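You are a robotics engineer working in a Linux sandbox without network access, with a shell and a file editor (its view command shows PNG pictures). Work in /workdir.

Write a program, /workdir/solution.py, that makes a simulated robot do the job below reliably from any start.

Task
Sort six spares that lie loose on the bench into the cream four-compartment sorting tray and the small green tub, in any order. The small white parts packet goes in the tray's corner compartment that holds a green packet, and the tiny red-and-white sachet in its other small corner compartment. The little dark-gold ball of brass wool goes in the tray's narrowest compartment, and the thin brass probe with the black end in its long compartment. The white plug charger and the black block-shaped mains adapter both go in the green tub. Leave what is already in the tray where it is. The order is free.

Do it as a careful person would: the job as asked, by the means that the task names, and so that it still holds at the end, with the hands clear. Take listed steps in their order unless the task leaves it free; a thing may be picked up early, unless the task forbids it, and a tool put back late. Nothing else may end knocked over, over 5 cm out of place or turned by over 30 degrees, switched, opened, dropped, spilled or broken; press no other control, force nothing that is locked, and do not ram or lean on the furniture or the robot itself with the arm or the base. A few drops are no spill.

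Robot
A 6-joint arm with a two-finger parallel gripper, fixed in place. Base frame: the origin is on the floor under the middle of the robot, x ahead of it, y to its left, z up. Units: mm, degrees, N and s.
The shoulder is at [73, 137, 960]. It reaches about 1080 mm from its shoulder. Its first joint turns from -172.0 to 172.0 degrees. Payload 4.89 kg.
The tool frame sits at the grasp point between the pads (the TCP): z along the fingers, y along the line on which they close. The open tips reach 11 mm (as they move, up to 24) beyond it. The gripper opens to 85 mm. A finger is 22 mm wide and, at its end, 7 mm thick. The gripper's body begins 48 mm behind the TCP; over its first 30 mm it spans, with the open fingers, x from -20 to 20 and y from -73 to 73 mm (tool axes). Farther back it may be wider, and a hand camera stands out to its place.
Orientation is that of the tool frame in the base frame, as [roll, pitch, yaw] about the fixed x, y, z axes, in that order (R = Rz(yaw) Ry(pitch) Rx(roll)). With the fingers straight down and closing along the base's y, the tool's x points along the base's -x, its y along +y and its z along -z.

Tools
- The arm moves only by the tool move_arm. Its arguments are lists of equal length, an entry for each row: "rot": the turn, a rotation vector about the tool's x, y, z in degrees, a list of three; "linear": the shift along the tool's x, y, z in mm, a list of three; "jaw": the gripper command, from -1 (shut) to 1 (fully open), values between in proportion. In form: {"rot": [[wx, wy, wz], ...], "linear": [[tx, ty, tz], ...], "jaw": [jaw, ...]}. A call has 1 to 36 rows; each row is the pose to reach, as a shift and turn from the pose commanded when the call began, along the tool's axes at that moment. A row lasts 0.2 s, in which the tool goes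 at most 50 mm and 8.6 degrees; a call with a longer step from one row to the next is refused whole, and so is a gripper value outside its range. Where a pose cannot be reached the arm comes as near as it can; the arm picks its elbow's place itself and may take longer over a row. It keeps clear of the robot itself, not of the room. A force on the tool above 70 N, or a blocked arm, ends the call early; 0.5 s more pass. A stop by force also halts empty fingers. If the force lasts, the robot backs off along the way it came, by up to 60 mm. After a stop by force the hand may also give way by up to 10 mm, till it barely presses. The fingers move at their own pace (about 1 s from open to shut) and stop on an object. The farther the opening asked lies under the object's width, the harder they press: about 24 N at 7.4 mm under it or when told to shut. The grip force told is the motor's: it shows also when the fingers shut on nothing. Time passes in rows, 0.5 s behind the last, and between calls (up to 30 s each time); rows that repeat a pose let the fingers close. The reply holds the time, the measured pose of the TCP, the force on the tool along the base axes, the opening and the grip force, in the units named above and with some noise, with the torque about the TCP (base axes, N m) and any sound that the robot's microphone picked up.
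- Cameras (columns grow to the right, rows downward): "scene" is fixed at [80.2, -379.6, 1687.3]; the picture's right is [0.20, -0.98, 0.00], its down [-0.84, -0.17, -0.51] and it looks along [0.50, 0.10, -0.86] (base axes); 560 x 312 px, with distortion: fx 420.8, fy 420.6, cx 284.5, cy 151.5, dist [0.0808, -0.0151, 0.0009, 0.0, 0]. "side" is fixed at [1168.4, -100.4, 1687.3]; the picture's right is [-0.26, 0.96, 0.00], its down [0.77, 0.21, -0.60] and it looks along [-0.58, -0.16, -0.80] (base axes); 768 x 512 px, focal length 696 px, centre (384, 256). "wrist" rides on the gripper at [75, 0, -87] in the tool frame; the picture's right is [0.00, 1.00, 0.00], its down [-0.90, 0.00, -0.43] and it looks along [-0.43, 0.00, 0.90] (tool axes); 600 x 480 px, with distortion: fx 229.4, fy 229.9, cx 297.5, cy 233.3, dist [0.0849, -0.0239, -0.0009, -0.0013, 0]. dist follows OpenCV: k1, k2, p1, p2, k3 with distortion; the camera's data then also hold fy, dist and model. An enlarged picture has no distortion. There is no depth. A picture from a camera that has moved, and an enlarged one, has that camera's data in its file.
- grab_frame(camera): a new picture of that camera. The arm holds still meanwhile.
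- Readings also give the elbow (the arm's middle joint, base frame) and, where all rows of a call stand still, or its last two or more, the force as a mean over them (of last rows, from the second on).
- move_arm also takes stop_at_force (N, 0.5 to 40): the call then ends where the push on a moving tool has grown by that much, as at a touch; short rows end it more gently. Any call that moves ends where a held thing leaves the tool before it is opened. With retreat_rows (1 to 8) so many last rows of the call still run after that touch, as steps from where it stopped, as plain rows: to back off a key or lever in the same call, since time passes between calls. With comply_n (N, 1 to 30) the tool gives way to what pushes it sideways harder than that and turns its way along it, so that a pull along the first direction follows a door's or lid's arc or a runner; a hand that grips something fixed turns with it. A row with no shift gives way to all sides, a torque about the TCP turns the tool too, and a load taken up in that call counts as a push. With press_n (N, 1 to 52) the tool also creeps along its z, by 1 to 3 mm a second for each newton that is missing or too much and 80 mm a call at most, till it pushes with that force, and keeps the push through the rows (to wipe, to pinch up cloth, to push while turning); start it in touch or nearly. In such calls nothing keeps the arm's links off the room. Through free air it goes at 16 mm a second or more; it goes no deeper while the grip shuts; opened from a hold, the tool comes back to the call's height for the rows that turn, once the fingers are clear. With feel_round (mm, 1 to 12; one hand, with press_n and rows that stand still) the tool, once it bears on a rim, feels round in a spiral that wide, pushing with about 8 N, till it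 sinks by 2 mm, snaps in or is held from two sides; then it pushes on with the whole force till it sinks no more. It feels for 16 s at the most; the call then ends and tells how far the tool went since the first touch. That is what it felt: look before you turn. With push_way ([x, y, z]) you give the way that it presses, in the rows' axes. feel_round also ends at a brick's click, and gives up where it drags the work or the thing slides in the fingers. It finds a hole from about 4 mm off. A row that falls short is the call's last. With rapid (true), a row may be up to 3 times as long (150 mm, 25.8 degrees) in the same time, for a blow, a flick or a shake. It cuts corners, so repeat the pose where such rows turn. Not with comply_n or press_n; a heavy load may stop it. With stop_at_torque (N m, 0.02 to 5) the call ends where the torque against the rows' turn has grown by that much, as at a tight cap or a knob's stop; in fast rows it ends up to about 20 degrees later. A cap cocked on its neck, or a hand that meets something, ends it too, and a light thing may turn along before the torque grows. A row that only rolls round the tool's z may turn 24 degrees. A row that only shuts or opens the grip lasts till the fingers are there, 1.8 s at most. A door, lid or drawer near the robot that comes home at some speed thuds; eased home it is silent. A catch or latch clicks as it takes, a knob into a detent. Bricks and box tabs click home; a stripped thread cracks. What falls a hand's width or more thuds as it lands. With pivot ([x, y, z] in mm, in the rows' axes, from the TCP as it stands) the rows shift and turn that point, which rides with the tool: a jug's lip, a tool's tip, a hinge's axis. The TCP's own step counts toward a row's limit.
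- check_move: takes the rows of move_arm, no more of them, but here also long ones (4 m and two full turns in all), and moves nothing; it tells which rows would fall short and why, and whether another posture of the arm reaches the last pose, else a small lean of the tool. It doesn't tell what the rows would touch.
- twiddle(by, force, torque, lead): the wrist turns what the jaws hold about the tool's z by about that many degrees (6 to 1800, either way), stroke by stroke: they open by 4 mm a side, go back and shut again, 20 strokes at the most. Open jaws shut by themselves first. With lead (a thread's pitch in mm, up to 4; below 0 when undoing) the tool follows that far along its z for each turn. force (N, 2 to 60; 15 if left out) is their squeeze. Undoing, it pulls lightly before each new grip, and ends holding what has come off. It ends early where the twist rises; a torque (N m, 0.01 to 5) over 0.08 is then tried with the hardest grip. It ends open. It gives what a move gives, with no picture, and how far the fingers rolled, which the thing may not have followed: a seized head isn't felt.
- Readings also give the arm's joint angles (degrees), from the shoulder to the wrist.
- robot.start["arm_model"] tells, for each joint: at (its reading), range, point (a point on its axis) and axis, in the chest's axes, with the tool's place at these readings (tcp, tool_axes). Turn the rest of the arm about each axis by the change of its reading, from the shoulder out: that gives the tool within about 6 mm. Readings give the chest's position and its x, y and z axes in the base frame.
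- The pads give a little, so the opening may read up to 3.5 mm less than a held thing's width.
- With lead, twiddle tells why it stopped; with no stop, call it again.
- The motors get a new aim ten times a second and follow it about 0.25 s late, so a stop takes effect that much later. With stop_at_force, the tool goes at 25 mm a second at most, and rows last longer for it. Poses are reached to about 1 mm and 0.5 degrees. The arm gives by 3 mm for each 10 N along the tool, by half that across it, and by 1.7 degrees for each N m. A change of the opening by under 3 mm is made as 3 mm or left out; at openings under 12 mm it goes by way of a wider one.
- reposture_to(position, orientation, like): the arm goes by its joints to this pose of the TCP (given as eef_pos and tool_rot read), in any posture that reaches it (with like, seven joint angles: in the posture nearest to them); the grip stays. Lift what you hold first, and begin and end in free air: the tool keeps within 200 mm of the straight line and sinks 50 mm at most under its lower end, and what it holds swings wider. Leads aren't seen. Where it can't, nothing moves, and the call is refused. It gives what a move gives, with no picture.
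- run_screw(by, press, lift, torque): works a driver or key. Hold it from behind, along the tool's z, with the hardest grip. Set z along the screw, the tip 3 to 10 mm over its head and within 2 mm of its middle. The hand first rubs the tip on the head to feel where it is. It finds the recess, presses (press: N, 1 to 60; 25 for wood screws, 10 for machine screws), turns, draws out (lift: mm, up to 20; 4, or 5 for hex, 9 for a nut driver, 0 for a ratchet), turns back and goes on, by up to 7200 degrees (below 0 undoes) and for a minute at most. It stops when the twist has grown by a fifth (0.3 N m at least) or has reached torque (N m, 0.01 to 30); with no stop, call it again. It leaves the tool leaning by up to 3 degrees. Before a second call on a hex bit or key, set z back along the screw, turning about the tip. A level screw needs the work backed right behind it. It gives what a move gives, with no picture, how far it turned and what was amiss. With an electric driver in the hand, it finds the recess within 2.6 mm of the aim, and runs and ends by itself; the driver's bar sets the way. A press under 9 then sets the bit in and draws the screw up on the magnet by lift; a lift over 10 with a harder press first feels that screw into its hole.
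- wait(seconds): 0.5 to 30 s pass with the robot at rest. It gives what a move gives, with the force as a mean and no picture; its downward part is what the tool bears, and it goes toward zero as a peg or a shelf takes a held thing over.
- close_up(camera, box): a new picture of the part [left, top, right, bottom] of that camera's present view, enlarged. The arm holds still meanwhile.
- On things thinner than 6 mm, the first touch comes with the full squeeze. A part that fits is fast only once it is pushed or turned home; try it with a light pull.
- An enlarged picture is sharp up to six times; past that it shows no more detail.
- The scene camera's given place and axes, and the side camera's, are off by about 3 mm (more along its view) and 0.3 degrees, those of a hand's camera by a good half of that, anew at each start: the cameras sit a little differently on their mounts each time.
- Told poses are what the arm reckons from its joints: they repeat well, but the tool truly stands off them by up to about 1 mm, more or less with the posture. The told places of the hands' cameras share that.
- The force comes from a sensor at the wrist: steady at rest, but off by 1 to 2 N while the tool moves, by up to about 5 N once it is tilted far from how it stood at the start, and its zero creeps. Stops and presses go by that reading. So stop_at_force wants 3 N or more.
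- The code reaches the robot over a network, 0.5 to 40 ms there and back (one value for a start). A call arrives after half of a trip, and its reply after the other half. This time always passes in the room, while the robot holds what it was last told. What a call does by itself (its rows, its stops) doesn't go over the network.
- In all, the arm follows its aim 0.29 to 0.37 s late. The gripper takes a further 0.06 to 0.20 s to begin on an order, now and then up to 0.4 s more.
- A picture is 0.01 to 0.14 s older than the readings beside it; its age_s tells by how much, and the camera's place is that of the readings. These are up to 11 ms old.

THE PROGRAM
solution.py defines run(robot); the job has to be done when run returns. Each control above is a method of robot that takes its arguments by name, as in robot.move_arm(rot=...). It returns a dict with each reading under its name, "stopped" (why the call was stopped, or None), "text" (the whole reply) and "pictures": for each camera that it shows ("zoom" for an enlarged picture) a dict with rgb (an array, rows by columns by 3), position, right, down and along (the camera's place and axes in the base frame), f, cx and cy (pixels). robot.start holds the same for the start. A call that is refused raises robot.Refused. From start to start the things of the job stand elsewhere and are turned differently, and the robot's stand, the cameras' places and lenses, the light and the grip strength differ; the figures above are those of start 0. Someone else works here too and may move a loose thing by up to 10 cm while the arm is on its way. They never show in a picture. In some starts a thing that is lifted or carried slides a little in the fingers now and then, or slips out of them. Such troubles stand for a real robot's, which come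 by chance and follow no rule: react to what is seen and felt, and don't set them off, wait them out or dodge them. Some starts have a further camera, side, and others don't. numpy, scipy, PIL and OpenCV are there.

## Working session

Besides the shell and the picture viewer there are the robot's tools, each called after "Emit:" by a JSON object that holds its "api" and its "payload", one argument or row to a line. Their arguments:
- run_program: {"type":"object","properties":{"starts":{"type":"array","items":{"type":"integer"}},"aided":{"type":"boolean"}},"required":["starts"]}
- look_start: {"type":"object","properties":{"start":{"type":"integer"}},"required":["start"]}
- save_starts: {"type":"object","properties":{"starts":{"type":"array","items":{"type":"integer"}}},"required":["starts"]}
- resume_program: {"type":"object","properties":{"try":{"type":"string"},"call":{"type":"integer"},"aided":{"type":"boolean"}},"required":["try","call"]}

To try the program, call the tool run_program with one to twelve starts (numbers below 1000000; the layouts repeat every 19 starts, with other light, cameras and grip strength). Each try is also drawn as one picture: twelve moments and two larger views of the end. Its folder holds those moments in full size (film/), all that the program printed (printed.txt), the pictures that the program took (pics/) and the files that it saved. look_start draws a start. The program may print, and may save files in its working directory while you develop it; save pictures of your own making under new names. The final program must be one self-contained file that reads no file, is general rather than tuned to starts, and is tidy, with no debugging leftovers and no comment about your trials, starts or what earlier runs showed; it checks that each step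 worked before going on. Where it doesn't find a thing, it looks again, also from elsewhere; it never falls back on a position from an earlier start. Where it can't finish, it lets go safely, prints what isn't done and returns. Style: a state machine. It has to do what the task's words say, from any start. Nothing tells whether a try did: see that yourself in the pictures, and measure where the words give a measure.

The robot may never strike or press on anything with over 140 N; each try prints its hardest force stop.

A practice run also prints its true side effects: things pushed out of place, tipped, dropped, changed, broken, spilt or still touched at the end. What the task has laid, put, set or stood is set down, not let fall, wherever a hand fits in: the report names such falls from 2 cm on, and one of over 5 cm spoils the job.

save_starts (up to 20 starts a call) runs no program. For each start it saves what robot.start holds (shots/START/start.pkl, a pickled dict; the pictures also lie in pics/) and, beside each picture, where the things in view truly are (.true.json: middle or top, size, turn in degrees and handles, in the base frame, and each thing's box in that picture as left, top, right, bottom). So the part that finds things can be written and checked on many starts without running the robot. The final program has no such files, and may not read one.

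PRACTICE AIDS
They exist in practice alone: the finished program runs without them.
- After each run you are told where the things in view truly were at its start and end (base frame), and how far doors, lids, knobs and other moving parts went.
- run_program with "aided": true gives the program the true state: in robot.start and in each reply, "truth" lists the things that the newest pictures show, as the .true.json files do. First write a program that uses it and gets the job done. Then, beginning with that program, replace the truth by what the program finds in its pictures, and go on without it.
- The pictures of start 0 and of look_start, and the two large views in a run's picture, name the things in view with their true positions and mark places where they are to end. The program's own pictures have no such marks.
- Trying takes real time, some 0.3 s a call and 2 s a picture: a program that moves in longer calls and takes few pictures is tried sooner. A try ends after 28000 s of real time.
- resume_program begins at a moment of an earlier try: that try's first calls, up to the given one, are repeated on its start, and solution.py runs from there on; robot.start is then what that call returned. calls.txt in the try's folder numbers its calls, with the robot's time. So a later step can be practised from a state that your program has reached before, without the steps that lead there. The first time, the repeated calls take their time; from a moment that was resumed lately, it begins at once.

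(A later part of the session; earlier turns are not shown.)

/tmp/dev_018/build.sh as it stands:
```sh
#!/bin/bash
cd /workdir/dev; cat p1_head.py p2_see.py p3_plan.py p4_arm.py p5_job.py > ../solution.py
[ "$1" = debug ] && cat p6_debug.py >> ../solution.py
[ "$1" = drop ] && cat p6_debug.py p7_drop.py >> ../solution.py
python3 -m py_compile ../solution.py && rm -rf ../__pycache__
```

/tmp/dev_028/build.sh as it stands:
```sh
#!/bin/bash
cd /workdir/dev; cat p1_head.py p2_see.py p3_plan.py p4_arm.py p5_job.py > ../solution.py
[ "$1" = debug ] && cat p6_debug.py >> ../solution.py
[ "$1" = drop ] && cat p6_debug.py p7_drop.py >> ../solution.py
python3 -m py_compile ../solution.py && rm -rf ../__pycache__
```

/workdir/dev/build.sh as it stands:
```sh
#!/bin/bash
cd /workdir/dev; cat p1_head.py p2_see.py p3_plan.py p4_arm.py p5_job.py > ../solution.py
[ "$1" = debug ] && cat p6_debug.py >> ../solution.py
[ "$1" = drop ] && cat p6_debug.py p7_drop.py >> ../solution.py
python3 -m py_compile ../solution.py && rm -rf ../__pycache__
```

```bash
cd /workdir; sed -n 520,960p solution.py
```

```text
    stencil = grid(*[np.arange(-36, 37) * CELL] * 2)
    hand_half = np.array([FINGER_WIDTH / 2, (grasp.width + RELEASE_PLAY) / 2 + FINGER_BACK])
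    best = np.inf, None, None
    for yaw in np.arange(0, 180, 7.5):
        own = stencil @ axes(yaw).T
        body = box_distance(own, footprint(thing), KINDS[thing.name].corner) < 0
        hand = box_distance(own, hand_half + [abs(grasp.along), 0]) < 0
        walls = cv2.erode(room, (body | hand).astype(np.uint8), borderValue=-10)
        cost = (np.maximum(2 - walls, 0) + 0.6 * np.exp(-np.maximum(walls, 0) / 4)
                + 2.0 * cv2.filter2D(crowding, -1, body / body.sum())
                + 0.8 * cv2.dilate(crowding, hand.astype(np.uint8))
                + 2.0 * cv2.filter2D(crowding, -1, hand / hand.sum()))
        cell = np.unravel_index(np.argmin(cost), cost.shape)
        if cost[cell] < best[0]:
            best = cost[cell], TRAY_PLAN[cell], float(yaw)
    return best[1:]


# ---------------------------------------------------------------- grasps

FINGER_WIDTH, FINGER_BACK = 22.0, 13.0
RELEASE_PLAY = 4.0      # how much wider than a thing the fingers open to let it go
DRAG_LENGTH = 28.0
THIN_SPARES = ("probe", "sachet")
GRIP_HEIGHT = {"adapter": 8.0, "charger": 8.0, "packet": 3.0, "ball": 2.5, "probe": 0.8, "sachet": 0.6}


def tip_reach(opening):
    """How far the finger tips stand beyond the TCP."""
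    return float(np.interp(opening, (0, 12, 25, 40, 55, 70, 85), (23.7, 23.9, 23.6, 22.3, 19.8, 16.0, 10.7)))


@dataclass(frozen=True)
class Grasp:
    heading: float      # the fingers close across this direction
    along: float        # how far from the thing's middle, along the heading
    width: float
    opening: float
    crosswise: bool     # it spans the thing's length, and so serves only to move it aside
    clearance: float
    cost: float


def raised_edges(thing):
    """Points (x, y, z) along the edges of a thing that a finger could strike."""
    length, width, height = thing.size
    kind = KINDS[thing.name]
    rings = [(0.0, height)]
    if kind.taper:
        rings += [(4.5, height), (4.5 + kind.taper / 3, height / 2), (3 + kind.taper, 5)]
    elif thing.name == "probe":
        length += 2 * PROBE_ENDS
    points = [at_height(thing.to_base(rounded_outline(length - 2 * inset, width - 2 * inset,
                                                      max(kind.corner - inset, 0.5), int(length / 3))[0]),
                        thing.base + level).reshape(-1, 3) for inset, level in rings]
    lines = []
    if thing.name == "tray":
        lines = [(start, end, DIVIDER_HEIGHT) for start, end in DIVIDERS]
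    elif thing.name == "charger":
        lines = [((length / 2, y), (length / 2 + PRONG_LENGTH, y), height / 2 + 2)
                 for y in (-PRONG_OFFSET - 2, 0, PRONG_OFFSET + 2)]
    points += [at_height(thing.to_base(np.linspace(start, end, 80)), thing.base + level)
               for start, end, level in lines]
    return np.vstack(points)


def hand_clearance(xy, heading, opening, tips, obstacles):
    """The least level distance from the obstacles to the hand, with its tips at this height."""
    above = obstacles[obstacles[:, 2] > tips]
    rise = above[:, 2] - tips
    half = np.c_[np.interp(rise, (36, 42), (FINGER_WIDTH / 2, 20)),
                 opening / 2 + np.interp(rise, (4, 6, 37, 45, 90), (7.5, FINGER_BACK, FINGER_BACK, 25, 45))]
    return box_distance((above[:, :2] - xy) @ axes(heading).T, half).min(initial=50.0)


def plan_grasp(thing, obstacles):
    """The grasp across the thing that keeps the fingers clear of what stands about it."""
    length, width, _ = thing.size
    if thing.name == "ball":
        ways = [(heading, 21.0, 7.0) for heading in np.arange(0, 180, 15.0)]
    else:
        ways = [(thing.yaw, width, length / 2 - 12)]
        if thing.name not in THIN_SPARES:
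            ways.append((thing.yaw + 90, length, width / 2 - 8))
    tips = thing.base + GRIP_HEIGHT[thing.name]
    near = obstacles[np.linalg.norm(obstacles[:, :2] - thing.xy, axis=1) < 130]
    grasps = []
    for (heading, span, spare), share, play in product(ways, (0, -0.5, 0.5, -1, 1), (8, 5, 3)):
        crosswise = span > width
        along = share * spare
        clear = hand_clearance(thing.xy + along * unit(heading), heading, span + 2 * play, tips, near)
        turn = abs(wrap(heading - bearing(thing.xy), 180))
        cost = (2 * max(3 - clear, 0) + 0.05 * max(10 - clear, 0) + 1.5 * abs(share)
                + 0.4 * (8 - play) + 5 * crosswise + 0.001 * turn)
        grasps.append(Grasp(heading, along, span, span + 2 * play, crosswise, clear, cost))
    return min(grasps, key=lambda grasp: grasp.cost)


def plan_drag(thing, obstacles):
    """Where the shut finger tips can stand on a thin thing, and the heading that leads into the open."""
    def room(heading):
        return np.linalg.norm(obstacles[:, :2] - thing.xy - DRAG_LENGTH * unit(heading), axis=1).min()

    heading = max(np.arange(0, 360, 15.0), key=room)
    for offset in np.arange(0, thing.size[1] / 2 + 7, 1.5):
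        xy = thing.xy + offset * unit(heading)
        if hand_clearance(xy, heading, 0, thing.base + thing.size[2], obstacles) > 2:
            break
    return xy, heading


def open_ground(views, near, obstacles):
    """The nearest place on the bench with room all round it, or None."""
    places = near + grid(*[np.arange(-200, 201, 10)] * 2).reshape(-1, 2)
    disc = np.vstack([radius * unit(np.arange(0, 360, 20.0)) for radius in (15, 35, 55)])
    bare = np.max([bench_share(view, places[:, None] + disc) for view in views], 0) > 0.93
    for place in sorted(places[bare], key=lambda place: np.linalg.norm(place - near)):
        if np.linalg.norm(obstacles[:, :2] - place, axis=1).min(initial=np.inf) > 55:
            return place
    return None


# ---------------------------------------------------------------- the arm

UPRIGHT = np.zeros(2)
TOUCH = 4.0             # the force at which a guarded move ends


class Slipped(Exception):
    """The held thing has left the fingers."""


class Blocked(Exception):
    """A move that should have been free was stopped."""


def attitude(heading, lean=UPRIGHT):
    """The tool's axes. It points down, tipped toward lean, with its camera behind the heading."""
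    turn = (Rotation.from_rotvec([lean[1], -lean[0], 0], degrees=True)
            * Rotation.from_euler("z", heading, degrees=True))
    return turn.as_matrix() @ np.diag([-1.0, 1.0, -1.0])


def wrist_heading(heading, xy, period=360.0):
    """Of the headings that do the same, the one that turns the wrist least at this place."""
    neutral = bearing(xy) - 12
    return neutral + wrap(heading - neutral, period)


class Arm:
    def __init__(self, robot):
        self.robot = robot
        self.reading = robot.start
        self.opening = 85.0
        self.held_width = None

    @property
    def position(self):
        return np.array(self.reading["eef_pos"], float)

    @property
    def axes(self):
        return Rotation.from_euler("xyz", self.reading["tool_rot"], degrees=True).as_matrix()

    @property
    def gap(self):
        return self.reading["finger_gap"]

    @property
    def squeeze(self):
        return self.reading["finger_force"]

    def holds(self, width):
        """Whether the fingers still press on a thing of this width."""
        return self.gap > 0.4 * width and self.squeeze > 0.5

    def posture(self):
        """The tool's heading, counted on through the wrist's range, and its lean."""
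        along = self.axes[:, 2]
        lean = np.degrees(np.arctan2(np.hypot(*along[:2]), -along[2])) * unit(bearing(along))
        heading = -bearing((attitude(0, lean).T @ self.axes)[:, 0] * [1, 1, 0])
        joints = self.reading["joint angles"]
        rough = joints[0] - joints[-1]
        return rough + wrap(heading - rough), lean

    def rows(self, poses):
        """The rows of a call that lead through these poses (position, axes)."""
        here, now = self.position, self.axes
        return {"rot": [Rotation.from_matrix(now.T @ turn).as_rotvec(degrees=True).tolist() for _, turn in poses],
                "linear": [(now.T @ (position - here)).tolist() for position, _ in poses],
                "jaw": [self.opening / 42.5 - 1] * len(poses)}

    def reaches(self, position, lean=UPRIGHT):
        """Whether the arm gets there without being fully stretched."""
        beyond = position + 10 * np.append(unit(bearing(position)), 0)
        reply = self.robot.check_move(**self.rows([(beyond, attitude(bearing(position), lean))]))
        return "would fall short" not in reply["text"]

    def move(self, position, heading=None, lean=None, opening=None, step=40.0, guarded=False, **how):
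        """Moves in a straight line. Tells whether a guarded move ended at a touch."""
        start, (first_heading, first_lean) = self.position, self.posture()
        shift = np.asarray(position, float) - start
        turn = 0.0 if heading is None else heading - first_heading
        tip = UPRIGHT if lean is None else lean - first_lean
        if opening is not None:
            self.opening = float(np.clip(opening, 0, 85))
        if guarded:
            how["stop_at_force"] = TOUCH
        count = int(np.ceil(max(np.linalg.norm(shift) / step, (abs(turn) + np.linalg.norm(tip)) / 7, 0.5)))
        for shares in np.array_split(np.arange(1, count + 1) / count, 1 + max(count // 35, int(abs(turn) // 140))):
            poses = [(start + share * shift, attitude(first_heading + share * turn, first_lean + share * tip))
                     for share in np.append(shares, shares[-1])]
            self.reading = self.robot.move_arm(**self.rows(poses), **how)
            stopped = self.reading["stopped"]
            if self.held_width is not None and ("left" in str(stopped) or not self.holds(self.held_width)):
                raise Slipped
            if stopped and guarded:
                return True
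            if stopped:
                raise Blocked(stopped)
        return False

    def to_height(self, z, **how):
        return self.move(np.append(self.position[:2], z), **how)

    def travel(self, position, heading, lean=UPRIGHT, opening=None):
        """Goes to a pose in free air, and first straight up if it stands among the things."""
        clear = min(position[2], BENCH + 90)
        if self.position[2] < clear - 2:
            self.to_height(clear)
        self.move(position, heading, lean, opening)

    def settle(self, position, heading, lean=UPRIGHT):
        """Takes out what is left of the error after a long move."""
        if np.linalg.norm(self.position - position) > 1.0:
            self.move(position, heading, lean)

    def lower(self, position, heading, lean, step):
        """Goes down till something is touched. A touch counts when it is felt again in the same place."""
        last_touch = np.inf
        while self.move(position, heading, lean, step=step, guarded=True):
            height = self.position[2]
            if height < position[2] + 6 or last_touch - height < 1.0:
                return True
            last_touch, step = height, min(step, 1.2)
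        return False

    def stand(self, count, **how):
        self.reading = self.robot.move_arm(**self.rows([(self.position, self.axes)] * count), **how)

    def grip(self, opening):
        """Sets the fingers and waits till they stand."""
        self.held_width = None
        self.opening = float(np.clip(opening, 0, 85))
        for _ in range(3):
            before = self.gap
            self.stand(3)
            if abs(self.gap - self.opening) < 1.5 or abs(self.gap - before) < 0.5 or self.squeeze > 15:
                break

    def pinch(self, width, hardest):
        """Takes a flat thing with a few newtons, as a full squeeze pops it out, and tries the hold."""
        for _ in range(3):
            self.grip(width + 4.5)
            self.stand(5, press_n=2)
            self.opening = width - 1.0
            self.stand(8, press_n=2)
            on_bench_top = self.position
            self.to_height(on_bench_top[2] + 5, step=2)
            lifted = self.squeeze
            self.reading = self.robot.wait(seconds=2)
            if min(lifted, self.squeeze) > 1.8 and max(lifted, self.squeeze) < hardest:
                return True
            if self.gap < self.opening + 0.3 and not self.holds(width):
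                break
            self.move(on_bench_top, step=2)
        return False
# ---------------------------------------------------------------- the job

CAMERA_BEHIND = 75.0                # the camera rides this far behind the TCP's axis
CLOSE_BOX = [150, 10, 450, 250]     # parts of its picture that the fingers leave free
TRAY_BOX = [120, 0, 480, 250]
TUB_SPARES = ("adapter", "charger")
CARRY_HEIGHT = 45.0                 # of a held spare's underside over the bench
TUB_CROSSING = 60.0                 # clears the tub's rim also with a spare that has slid in the fingers
MOST_TRIES = 10                     # grasps for one spare
MOST_SEARCHES = 6                   # searches for one thing
MOST_STEPS = 500


class State(Enum):
    SURVEY = auto()
    CALIBRATE = auto()
    MAP_TRAY = auto()
    CHOOSE = auto()
    SEARCH = auto()
    LOOK = auto()
    DRAG_OUT = auto()
    GRASP = auto()
    CARRY = auto()
    AIM = auto()
    SET_DOWN = auto()
    PUT_BACK = auto()
    CHECK = auto()
    MAKE_ROOM = auto()
    RECOVER = auto()
    FINAL_CHECK = auto()
    FINISH = auto()


@dataclass(frozen=True)
class Hold:
    """A thing in the fingers: its middle in the tool's frame, and its yaw from the tool's heading."""
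    thing: Thing
    grasp: Grasp
    middle: np.ndarray
    turn: float


class Job:
    """The state machine. Each state is the method of its name, and returns the next state."""

    def __init__(self, robot):
        self.robot = robot
        self.arm = Arm(robot)
        self.white = white_balance(robot.start["pictures"]["wrist"])
        self.camera_shift = np.zeros(3)                 # the camera's mounting error, in the tool's frame
        self.wide_views = []
        self.sightings = {name: [] for name in KINDS}   # where each thing may be, best first
        self.refuted = {name: [] for name in KINDS}     # where a close look has not found it
        self.tray = self.tub = None
        self.untouched_tray = None                      # a view of it from before the job, and its place
        self.taken = self.compartment = None            # the tray's full cells; each spare's compartment
        self.laid = {}                                  # where each spare was let go
        self.sorted = {}                                # the spares that were seen in their places
        self.tries = dict.fromkeys(SPARES, 0)
        self.put_backs = dict.fromkeys(SPARES, 0)
        self.searches = dict.fromkeys(KINDS, 0)
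        self.last_place = {}
        self.bumps = []                                 # where a spare lay, and where the fingers then stuck
        self.name = self.hold = self.goal = None        # the spare in work, its hold and where it goes

    def run(self):
        state = State.SURVEY
        for _ in range(MOST_STEPS):
            if state is State.FINISH:
                break
            try:
                state = getattr(self, state.name.lower())()
            except (Slipped, Blocked, self.robot.Refused) as trouble:
                print(f"{state.name}: {type(trouble).__name__} {trouble}")
                state = State.FINISH if state is State.RECOVER else State.RECOVER
        self.finish()

    # -------- looking

    def snap(self, box=None):
        if box is None:
            picture = self.robot.grab_frame(camera="wrist")["pictures"]["wrist"]
        else:
            picture = self.robot.close_up(camera="wrist", box=box)["pictures"]["zoom"]
        return View(picture, self.white, self.arm.axes @ self.camera_shift, self.hold is not None)

    def look_at(self, xy, height, heading, ahead, box=None, lean=UPRIGHT):
        """A view from a height over the bench, with xy so far ahead of the point under the camera."""
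        position = at_height(xy + (CAMERA_BEHIND - ahead) * unit(heading), BENCH + height)
        for _ in range(20):
            if np.hypot(*position[:2]) < 750 or self.arm.reaches(position, lean):
                break
            position[:2] -= 15 * unit(bearing(position))
        self.arm.travel(position, wrist_heading(heading, position), lean, opening=85)
        return self.snap(box)

    def wide_look(self, xy, names, height=330, tipped=0.0):
        """Looks over the bench from above a place and notes where the named things may be."""
        outward = bearing(xy)
        view = self.look_at(xy, height, outward, 0, lean=tipped * unit(outward))
        self.wide_views.append(view)
        for name in names:
            found = find(view, name, xy + 80 * unit(outward), 1.35 * height, least=0.5, possible=self.may_lie)
            found = [self.weighed(view, thing) for thing in found if thing.score > 0.85 or on_bench(view, thing)]
            self.sightings[name] = distinct(self.sightings[name] + found)

    def may_lie(self, view, thing):
        """A loose thing has bench about it, or lies near where it last was."""
        if thing.name in SPARES and self.compartment and self.container_of(thing):
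            return False
        return on_bench(view, thing) or self.near_last_place(thing)

    def weighed(self, view, thing):
        """The sighting, trusted less if it is seen aslant, in clutter, or where a close look has failed."""
        slant = np.linalg.norm(thing.xy - view.position[:2]) / (view.position[2] - BENCH)
        trust = np.interp(slant, (0.7, 1.7), (1, 0.6)) * (0.5 if self.is_refuted(thing) else 1)
        if thing.name in SPARES:
            trust *= np.interp(bench_about(view, thing), (0, 0.75), (0.6, 1))
        return replace(thing, score=thing.score * trust)

    def sweep(self, names, shift=0.0):
        """Looks over the bench, fanning out from where the scene camera aims, till all are clearly seen."""
        scene = self.robot.start["pictures"]["scene"]
        aim = scene["position"] + scene["along"] * (BENCH - scene["position"][2]) / scene["along"][2]
        far, near = (690, 10), (480, 0)
        for (radius, tipped), side in ((far, 9), (far, -9), (near, -9), (near, 9), (far, -26), (far, 26),
                                       (near, 30), (near, -30)):
            self.wide_look(radius * unit(bearing(aim) + side + shift), names, tipped=tipped)
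            names = [name for name in names if not self.sightings[name] or self.sightings[name][0].score < 0.8]
            if not names:
                break

    def refit(self, view, container, radius=130):
        """The tray or the tub as this view shows it, at or near its known place, or None."""
        found = [fit(view, container, whole=False)]
        if found[0].score < 0.75:
            found = find(view, container.name, container.xy, radius)
        if not found:
            return None
        return replace(found[0], yaw=container.yaw + wrap(found[0].yaw - container.yaw, 180))

    def view_of(self, container):
        """Looks into the tray or the tub; gives the view and where the container now is (or None)."""
        for attempt in range(3):
            heading = wrist_heading(container.yaw + 90, container.xy, 180)
            if container.name == "tray":
                view = self.look_at(container.xy, 200, heading, 35 + 20 * attempt, TRAY_BOX)
            else:
                view = self.look_at(container.xy, 115, heading, 20 + 15 * attempt, CLOSE_BOX)
            found = self.refit(view, container)
            if found is not None and np.linalg.norm(found.xy - container.xy) < 20:
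                return view, found
            if found is None:
                self.sightings[container.name] = []
                self.wide_look(container.xy - 70 * unit(bearing(container.xy) + 60 * (attempt - 1)), [container.name])
                found = next(iter(self.sightings[container.name]), container)
            container = replace(found, yaw=container.yaw + wrap(found.yaw - container.yaw, 180))
        return view, None

    def inspect(self, container):
        """Measures the tray or the tub anew and gives the view into it."""
        view, found = self.view_of(container)
        if found is not None:
            setattr(self, container.name, found)
```

```bash
cd /workdir; sed -n 960,1455p solution.py
```

```text
            setattr(self, container.name, found)
            for name, thing in self.sorted.items():
                if self.home_of(name) is found:
                    self.sorted[name] = replace(thing, xy=found.to_base(container.to_own(thing.xy)),
                                                yaw=thing.yaw + found.yaw - container.yaw)
        return view

    def find_inside(self, view, name, container):
        """The best sighting of a spare in the tray or the tub, where it may also lie on something, or None.

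        If glare hides its outline, the place where it was let go counts, unless that is seen to be bare.
        """
        def put_there(view, thing):
            if self.container_of(thing) is not container:
                return False
            return container is self.tub or hue_change(self.untouched_tray, (view, container), thing) > 0.045

        best, radius = None, np.hypot(*container.size[:2]) / 2
        for base in (FLOOR, FLOOR + 9, FLOOR + 20):
            for thing in find(view, name, container.xy, radius, base, least=0.5, possible=put_there):
                if best is None or thing.score > best.score + 0.1:
                    best = thing
            if best is not None and best.score > 0.8:
                break
        laid = self.laid.get(name) if container is self.tray else None
        if best is None and laid is not None and (put_there(view, laid) or burnt_out(view, laid)):
            return laid
        return best

    def find_near(self, view, guess):
        """The spare of a sighting as a close view shows it, there or near by, or None."""
        container = self.container_of(guess)
        if container is not None:
            return self.find_inside(view, guess.name, container)
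        found = find(view, guess.name, guess.xy, 110, possible=lambda view, thing: not self.container_of(thing))
        return next((thing for thing in found if thing.score > 0.85 or on_bench(view, thing)
                     or np.linalg.norm(thing.xy - guess.xy) < 15), None)

    def safe_to_near(self, thing):
        """A doubtful sighting has to hold from high above it too, as it may be of something beside the bench."""
        if thing.score > 0.7 or self.near_last_place(thing) or self.container_of(thing):
            return True
        view = self.look_at(thing.xy, 300, bearing(thing.xy), 70, CLOSE_BOX)
        return any(np.linalg.norm(found.xy - thing.xy) < 20 and on_bench(view, found)
                   for found in find(view, thing.name, thing.xy, 40))

    def note_neighbours(self, view, xy):
        """Brings up to date what is known of the other loose spares in a close view."""
        for name in SPARES:
            if name != self.name and name not in self.sorted:
                found = find(view, name, xy, 100, least=0.85, possible=lambda view, thing: not self.container_of(thing))
                if found:
                    self.confirm(found[0])

    # -------- what is known

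    def confirm(self, thing):
        """Takes a close sighting for the only one of its spare, and of its place."""
        for name in SPARES:
            self.sightings[name] = [other for other in self.sightings[name]
                                    if np.linalg.norm(other.xy - thing.xy) > 15]
        self.sightings[thing.name], self.last_place[thing.name] = [thing], thing.xy

    def is_refuted(self, thing):
        return any(np.linalg.norm(thing.xy - place) < 20 for place in self.refuted[thing.name])

    def near_last_place(self, thing):
        return np.linalg.norm(thing.xy - self.last_place.get(thing.name, np.inf)) < 130

    def home_of(self, name):
        return self.tub if name in TUB_SPARES else self.tray

    def container_of(self, thing):
        """The tray or the tub, if the thing lies in it and not just under its overhanging rim."""
        for container in (self.tray, self.tub):
            kind, half = KINDS[container.name], np.array(container.size[:2]) / 2
            if box_distance(container.to_own(thing.xy), half, kind.corner) < -0.8 * kind.taper:
                return container
        return None

    def in_place(self, thing):
        """Whether a spare lies wholly within the walls that it belongs in."""
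        ends = thing.to_base(np.array([[-0.4, 0], [0, 0], [0.4, 0]]) * thing.size[0])
        if thing.name in TUB_SPARES:
            return box_distance(self.tub.to_own(ends), TUB_INSIDE).max() < 0
        return room_in(self.compartment[thing.name], self.tray.to_own(ends)).min() > 0

    def obstacles(self, thing):
        """Points on all that may be in the fingers' way about a spare."""
        others = [self.tray, self.tub] + [self.sorted.get(name) or next(iter(self.sightings[name]), None)
                                          for name in SPARES if name != thing.name]
        bumps = [points for xy, points in self.bumps if np.linalg.norm(xy - thing.xy) < 5]
        return np.vstack([raised_edges(other) for other in others if other is not None] + bumps)

    def best_grasp(self, name):
        thing = self.sightings[name][0]
        return plan_grasp(thing, self.obstacles(thing))

    def adapter_side(self):
        """The direction along the tub toward the adapter's end, which is the far one unless it lies otherwise."""
        way = unit(self.tub.yaw)
        adapter = self.sorted.get("adapter")
        toward = self.tub.xy if adapter is None else adapter.xy - self.tub.xy + 3 * unit(bearing(self.tub.xy))
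        return way if way @ toward > 0 else -way

    def room_for_charger(self):
        """How far from the tub's middle, toward the adapter's end, the adapter begins."""
        adapter, way = self.sorted.get("adapter"), self.adapter_side()
        if adapter is None:
            return TUB_INSIDE[0]
        half = np.abs(axes(adapter.yaw) @ way) @ (np.array(adapter.size[:2]) / 2)
        return (adapter.xy - self.tub.xy) @ way - half

    # -------- states: getting to know the bench

    def survey(self):
        if self.arm.position[2] < BENCH + 310:
            self.arm.to_height(BENCH + 310)
        while not (self.sightings["tray"] and self.sightings["tub"]):
            if self.searches["tray"] == 3:
                return State.FINISH
            self.sweep(list(KINDS), shift=(0, 8, -8)[self.searches["tray"]])
            self.searches["tray"] += 1
        self.tray, self.tub = self.sightings["tray"][0], self.sightings["tub"][0]
        return State.CALIBRATE

    def calibrate(self):
        """Finds the camera's mounting error from how the tub seems to move as the hand goes round it."""
        _, tub = self.view_of(self.tub)
        if tub is None:
            self.sightings["tub"] = []
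            return State.SURVEY
        for _ in range(2):
            equations, places = [], []
            for turn, ahead in ((-80, 10), (0, 60), (0, 0), (80, 10)):
                view = self.look_at(tub.xy, 125, bearing(tub.xy) + turn, ahead, CLOSE_BOX)
                found = self.refit(view, tub)
                if found is not None:
                    tub = found
                    slant = (tub.xy - view.position[:2]) / (view.position[2] - BENCH - tub.size[2])
                    equations.append(np.c_[np.eye(2), -np.c_[np.eye(2), slant] @ self.arm.axes])
                    places.append(tub.xy)
            if len(places) == 4:
                matrix, seen = np.vstack(equations), np.concatenate(places)
                answer = np.linalg.lstsq(matrix, seen, rcond=None)[0]
                if np.abs(matrix @ answer - seen).max() < 1.5 and np.abs(answer[2:]).max() < 13:
                    self.camera_shift = self.camera_shift + answer[2:]
                    tub = replace(tub, xy=answer[:2])
                    break
        self.tub = tub
        return State.MAP_TRAY

    def map_tray(self):
        view, tray = self.view_of(self.tray)
        if tray is not None:
            self.tray = facing_dividers(view, tray)
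            self.untouched_tray = view, self.tray
            self.taken, self.compartment = tray_contents(view, self.tray)
        if self.compartment is None:
            self.sightings["tray"] = []
            return State.SURVEY
        return State.CHOOSE

    # -------- states: one spare

    def choose(self):
        """Takes the spare that lies freest. The adapter goes into the tub before the charger."""
        left = [name for name in SPARES if name not in self.sorted and self.tries[name] < MOST_TRIES
                and (self.sightings[name] or self.searches[name] < MOST_SEARCHES)]
        if not left:
            return State.FINAL_CHECK
        unseen = [name for name in left if not self.sightings[name] and self.searches[name] < 3]
        if "adapter" in left and "charger" in left:
            left.remove("charger")
        seen = [name for name in left if self.sightings[name]]
        if unseen or not seen:
            self.name = (unseen or left)[0]
            return State.SEARCH
        self.name = min(seen, key=lambda name: int(self.best_grasp(name).cost) + self.tries[name] // 2)
        return State.LOOK

    def search(self):
        """Looks for a spare about its last place, in the containers, and then all over the bench."""
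        name, round_ = self.name, self.searches[self.name]
        self.searches[name] += 1
        if name in self.last_place:
            place = self.last_place[name]
            for side in (90, -90):
                stand = place - 50 * unit(bearing(place)) + 50 * unit(bearing(place) + side + 50 * round_)
                self.wide_look(stand, [name], height=220)
                if self.sightings[name] and self.sightings[name][0].score > 0.8:
                    return State.CHOOSE
        for container in ("tub", "tray") if name in TUB_SPARES else ("tray", "tub"):
            view = self.inspect(getattr(self, container))
            thing = self.find_inside(view, name, getattr(self, container))
            if thing is not None and not self.is_refuted(thing):
                self.sightings[name] = [thing]
                return State.CHOOSE
        self.sweep([name], shift=(4, -4, 0)[round_ % 3])
        return State.CHOOSE

    def look(self):
        """Measures the chosen spare from close by, in the hand's shade where the bench does not glare."""
        name = self.name
        guess = first_guess = self.sightings[name][0]
        stances = ((0, 35), (0, 55), (70, 35), (-70, 20)) if self.safe_to_near(guess) else ()
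        for turn, ahead in stances:
            heading = bearing(guess.xy) if name == "ball" else wrist_heading(guess.yaw, guess.xy, 180)
            view = self.look_at(guess.xy, 92, heading + turn, ahead, CLOSE_BOX)
            self.note_neighbours(view, guess.xy)
            thing = self.find_near(view, guess)
            if thing is not None and np.linalg.norm(thing.xy - guess.xy) < 25:
                self.confirm(thing)
                if self.in_place(thing):
                    return State.CHECK
                cramped = name in THIN_SPARES and thing.base == BENCH and self.best_grasp(name).clearance < 0
                return State.DRAG_OUT if cramped and self.tries[name] < MOST_TRIES - 2 else State.GRASP
            guess = thing or guess
        self.refuted[name].append(first_guess.xy)
        self.sightings[name] = [thing for thing in self.sightings[name] if thing is not first_guess]
        return State.CHOOSE

    def drag_out(self):
        """Draws a thin spare out of a tight place, with the shut finger tips on its top."""
        arm, thing = self.arm, self.sightings[self.name][0]
        self.tries[self.name] += 1
        xy, way = plan_drag(thing, self.obstacles(thing))
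        heading, top = wrist_heading(way, xy, 180), BENCH + thing.size[2] + tip_reach(0)
        arm.move(at_height(xy, BENCH + 75), heading, UPRIGHT, opening=0)
        arm.grip(0)
        arm.settle(at_height(xy, BENCH + 75), heading)
        if not arm.lower(at_height(xy, top + 5), heading, UPRIGHT, step=3.5):
            arm.lower(at_height(xy, top - 4), heading, UPRIGHT, step=1.0)
            arm.move(arm.position + np.append(DRAG_LENGTH * unit(way), 0), step=2.5, press_n=3)
            self.sightings[self.name] = [replace(thing, xy=thing.xy + 0.7 * DRAG_LENGTH * unit(way))]
        arm.to_height(BENCH + 90, step=15)
        return State.LOOK

    def grasp(self):
        arm, name = self.arm, self.name
        thing, grasp = self.sightings[name][0], self.best_grasp(name)
        self.tries[name] += 1
        xy = thing.xy + grasp.along * unit(grasp.heading)
        heading = wrist_heading(grasp.heading, xy, 180)
        low = thing.base + GRIP_HEIGHT[name] + tip_reach(grasp.width)
        lean = self.lean_for(at_height(xy, BENCH + 75))
        xy = xy - np.radians(lean) * 20
        arm.move(at_height(xy, BENCH + 75), heading, lean, grasp.opening)
        arm.settle(at_height(xy, BENCH + 75), heading, lean)
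        touched = (arm.lower(at_height(xy, low + 5), heading, lean, step=3.5)
                   or arm.lower(at_height(xy, low - 4 * (name in THIN_SPARES)), heading, lean, step=1.2))
        tips = arm.position[2] - tip_reach(grasp.opening)
        padding = 5 if self.container_of(thing) else 0
        if touched and tips > thing.base + padding + thing.size[2] / 2:
            print(f"a finger came down on something beside the {name}")
            fingers = xy + np.outer([-1, 1], (grasp.opening / 2 + 3) * unit(heading + 90))
            self.bumps.append((thing.xy, at_height(fingers, tips)))
            arm.to_height(BENCH + 90)
            return State.CHOOSE
        middle = arm.axes.T @ (at_height(thing.xy, thing.base + thing.size[2] / 2) - arm.position)
        if name == "sachet":
            taken = arm.pinch(grasp.width, hardest=12 if self.tries[name] < 4 else 19)
        else:
            if touched:
                arm.to_height(arm.position[2] + tip_reach(grasp.width) - tip_reach(grasp.opening) + 0.5)
            arm.grip(0)
            taken = grasp.width - 5 < arm.gap < grasp.width + 3
        if not taken:
            print(f"the fingers shut to {arm.gap:.1f} mm, not on the {name}")
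            arm.grip(max(grasp.opening, arm.gap + 6))
            arm.to_height(BENCH + 90)
            return State.CHOOSE
        self.hold = Hold(thing, grasp, middle * [1, 0, 1], wrap(thing.yaw - heading))
        arm.held_width = grasp.width
        self.sightings[name] = []
        self.laid.pop(name, None)
        return State.CARRY

    def lean_for(self, position):
        """The least outward lean with which the hand reaches a place."""
        for tipped in range(0, 21, 3):
            lean = tipped * unit(bearing(position))
            if np.hypot(*position[:2]) < 800 or self.arm.reaches(position, lean):
                break
        return lean

    def plan_goal(self):
        """Where the held spare is to lie: its middle's xy, the tool's heading and lean, and the floor."""
        hold, name, lean = self.hold, self.name, UPRIGHT
        if hold.grasp.crosswise:
            xy = open_ground(self.wide_views, hold.thing.xy, self.obstacles(hold.thing))
            return (hold.thing.xy if xy is None else xy), self.arm.posture()[0], lean, BENCH
        if name == "adapter":
            way = self.adapter_side()
            xy = self.tub.xy + 9 * way
            heading = wrist_heading(bearing(way) + 90, xy, 180)
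        elif name == "charger":
            # The tub is too short for both to lie flat, so the prongs go up on to the adapter.
            way, free = self.adapter_side(), self.room_for_charger()
            xy = self.tub.xy + way * min((free - TUB_INSIDE[0]) / 2, -9)
            heading = wrist_heading(bearing(way) - hold.turn, xy)
            lean = way * np.interp(free, (-10, 3, 25, 30), (55, CHARGER_TILT, CHARGER_TILT, 0))
        else:
            spot, yaw = free_spot(self.compartment[name], self.taken, hold.thing, hold.grasp)
            xy = self.tray.to_base(spot)
            heading = wrist_heading(self.tray.yaw + yaw, xy, 180)
            lean = self.lean_for(at_height(xy, BENCH + 70))
        return xy, heading, lean, FLOOR

    def tool_position(self, xy, bottom, heading, lean):
        """Where the TCP is when the held thing's middle is over xy and its lowest point at this height."""
        turn, (length, width, height) = attitude(heading, lean), self.hold.thing.size
        core = np.array([length, width, height]) / 2 - min(KINDS[self.name].bevel, height / 2)
        if self.hold.grasp.crosswise:
            core = core[[1, 0, 2]]
        drop = np.abs(turn[2]) @ core + min(KINDS[self.name].bevel, height / 2)
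        return at_height(xy, bottom + drop) - turn @ self.hold.middle

    def carry(self):
        """Carries the spare low over the bench, and in over the near side of the tray."""
        name, thing = self.name, self.hold.thing
        self.goal = xy, heading, lean, floor = self.plan_goal()
        self.rise_to(CARRY_HEIGHT)
        start = thing.xy
        if floor == FLOOR and name not in TUB_SPARES and self.container_of(thing) is not self.tray:
            along = np.clip(self.tray.to_own(xy)[0], -75, 65)
            start = self.tray.to_base([along, self.tray.size[1] / 2 + 45])
            self.transfer(thing.xy, start, heading, UPRIGHT)
        self.transfer(start, xy, heading, UPRIGHT if name == "charger" else lean)
        return State.AIM if floor == FLOOR else State.SET_DOWN

    def rise_to(self, height):
        self.arm.to_height(self.tool_position(self.hold.thing.xy, BENCH + height, *self.arm.posture())[2], step=20)

    def transfer(self, start, end, heading, lean):
        """Takes the held spare along a straight line, and higher from where that comes near the tub."""
        def move_to(xy, height):
            self.arm.move(self.tool_position(xy, BENCH + height, heading, lean), heading, lean, step=30)

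        route = np.linspace(start, end, 40)
        gaps = box_distance(self.tub.to_own(route), np.array(self.tub.size[:2]) / 2)
        reach = np.hypot(*footprint(self.hold.thing)) + 8
        crosses = gaps.min() < np.clip(gaps[0] - 2, 0, reach)
        if crosses:
            if gaps[0] > reach:
                move_to(route[np.argmax(gaps < reach) - 1], CARRY_HEIGHT)
            self.rise_to(TUB_CROSSING)
        move_to(end, TUB_CROSSING if crosses else CARRY_HEIGHT)

    def aim(self):
        """Over the container: makes sure of where that stands, and of how the spare sits in the fingers."""
        arm, hold, view = self.arm, self.hold, self.snap()
        if not self.put_backs[self.name] and has_moved(view, self.home_of(self.name)):
            print(f"the {self.home_of(self.name).name} is not where it was")
            return State.PUT_BACK
        if self.name not in ("ball", "sachet"):
            middle = arm.position + arm.axes @ hold.middle
            held = replace(hold.thing, xy=middle[:2], yaw=arm.posture()[0] + hold.turn,
                           base=middle[2] - hold.thing.size[2] / 2)
            slide = slide_in_hand(view, held)
            if abs(slide) > 3:
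                self.hold = replace(hold, middle=hold.middle + [-slide * unit(hold.turn)[0], 0, 0])
        return State.SET_DOWN

    def set_down(self):
        """Lowers the spare till it rests, lets it go and draws the hand back."""
        arm, name, thing = self.arm, self.name, self.hold.thing
        xy, heading, lean, floor = self.goal
        height = TUB_CROSSING if floor == FLOOR and name in TUB_SPARES else CARRY_HEIGHT
        above = self.tool_position(xy, BENCH + height, heading, lean)
        rest = self.tool_position(xy, floor, heading, lean)
        arm.move(above, heading, lean)
        arm.settle(above, heading, lean)
        if not arm.lower(rest + [0, 0, 8], heading, lean, step=3.0):
            arm.lower(rest - [0, 0, 4], heading, lean, step=1.0)
        if floor == FLOOR and arm.position[2] > rest[2] + 16 and self.put_backs[name] < 3:
            print(f"the {name} met something on its way down")
            arm.move(above)
            arm.move(self.tool_position(xy, BENCH + height, heading, UPRIGHT), heading, UPRIGHT)
            return State.PUT_BACK
        laid = replace(thing, xy=xy, yaw=heading + self.hold.turn, base=floor)
        self.let_go()
        if floor == BENCH:
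            self.sightings[name] = [laid]
            return State.LOOK
        self.laid[name] = laid
        return State.CHECK

    def put_back(self):
        """Lays the spare down again, to look into its container with an empty hand and to grasp it afresh."""
        self.put_backs[self.name] += 1
        self.lay_down()
        self.inspect(self.home_of(self.name))
        return State.CHOOSE

    def let_go(self):
        arm = self.arm
        self.last_place[self.name] = arm.position[:2]
        arm.grip(max(self.hold.grasp.width + RELEASE_PLAY, 14))
        self.hold = None
        arm.move(arm.position - 45 * arm.axes[:, 2], step=8)

    def check(self):
        """Looks whether the spare lies in its place."""
        name = self.name
        for _ in range(2):
            view = self.inspect(self.home_of(name))
            thing = self.find_inside(view, name, self.home_of(name))
            if thing is not None:
                break
        if thing is None or not self.in_place(thing):
            print(f"the {name} is not seen in its place")
            self.tries[name] += thing is None
            self.sightings[name] = [] if thing is None else [thing]
            return State.CHOOSE
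        self.sorted[name], self.sightings[name] = thing, []
        if name == "adapter" and "charger" not in self.sorted and self.tries[name] < MOST_TRIES:
            far_end = self.room_for_charger() + 2 * np.abs(axes(thing.yaw) @ self.adapter_side()) @ footprint(thing)
            if far_end < TUB_INSIDE[0] - 4:
                return State.MAKE_ROOM
        return State.CHOOSE

    def make_room(self):
        """Slides the adapter to the tub's end with the shut fingers."""
        arm, adapter, way = self.arm, self.sorted["adapter"], self.adapter_side()
        self.tries["adapter"] += 1
        face = self.room_for_charger()
        depth = 2 * np.abs(axes(adapter.yaw) @ way) @ footprint(adapter)
        across = np.clip((adapter.xy - self.tub.xy) @ unit(bearing(way) + 90), -12, 12) * unit(bearing(way) + 90)
        begin = self.tub.xy + across + way * max(face - FINGER_BACK - 5, FINGER_BACK + 2 - TUB_INSIDE[0])
        end = self.tub.xy + across + way * (TUB_INSIDE[0] - depth - FINGER_BACK)
        heading, low = wrist_heading(bearing(way) + 90, begin, 180), FLOOR + 4 + tip_reach(0)
        arm.travel(at_height(begin, BENCH + 75), heading, opening=0)
        arm.grip(0)
        if not arm.lower(at_height(begin, low), heading, UPRIGHT, step=3.5):
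            arm.move(at_height(end, low), heading, UPRIGHT, step=1.5, guarded=True)
            arm.move(arm.position - np.append(4 * way, 0))
        arm.to_height(BENCH + 90, step=15)
        del self.sorted["adapter"]
        return State.CHECK

    # -------- states: trouble and the end

    def recover(self):
        """After a slip or a hindered move: lays down what is still held, and rises to look again."""
        arm = self.arm
        arm.held_width = None
        arm.stand(2)
        if self.hold is not None and arm.holds(self.hold.grasp.width):
            self.lay_down()
        else:
            if self.hold is not None:
                self.last_place[self.name], self.searches[self.name], self.hold = arm.position[:2], 0, None
            arm.grip(arm.gap + 5)
        arm.to_height(max(arm.position[2] + 10, BENCH + 100), step=15)
        return State.CHOOSE if self.compartment else State.SURVEY

    def lay_down(self):
        """Puts the held spare back where it was taken from."""
        arm, thing = self.arm, self.hold.thing
        heading = wrist_heading(thing.yaw - self.hold.turn, thing.xy)
        self.rise_to(TUB_CROSSING)
        arm.move(self.tool_position(thing.xy, BENCH + TUB_CROSSING, heading, UPRIGHT), heading, UPRIGHT, step=30)
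        arm.lower(self.tool_position(thing.xy, BENCH - 3, heading, UPRIGHT), heading, UPRIGHT, step=1.5)
        self.let_go()
        self.sightings[self.name] = [thing]

    def final_check(self):
        """Looks once more whether all that was sorted still lies in its place."""
        missing = []
        for names in (TUB_SPARES, tuple(self.compartment)):
            view = self.inspect(self.home_of(names[0]))
            for name in (name for name in names if name in self.sorted):
                thing = self.find_inside(view, name, self.home_of(name))
                if thing is None or not self.in_place(thing):
                    missing.append(name)
        for name in missing:
            self.sightings[name] = [self.sorted.pop(name)]
            self.tries[name] += 1
        return State.CHOOSE if missing else State.FINISH

    def finish(self):
        try:
            if self.hold is not None:
                self.arm.held_width = None
                self.lay_down()
            if self.arm.position[2] < BENCH + 150:
                self.arm.to_height(BENCH + 150)
        except (Blocked, self.robot.Refused) as trouble:
            print(f"could not draw back: {trouble}")
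        left = [name for name in SPARES if name not in self.sorted]
        print(f"not done: {', '.join(left)}" if left else "all six spares are sorted")


def run(robot):
    Job(robot).run()
```

```bash
cd /workdir/dev; printf '\n\n' >> p4_arm.py; ./build.sh; cd ..; grep -n -B4 -- "-- the job" solution.py; python3 -m pyflakes solution.py 2>&1 | head; cp solution.py /tmp/final_v3.py; md5sum solution.py
```

```text
795-            self.move(on_bench_top, step=2)
796-        return False
797-
798-
799:# ---------------------------------------------------------------- the job
python3.13: No module named pyflakes
c17c077478f92a4df2102a7bb519fe33  solution.py
```

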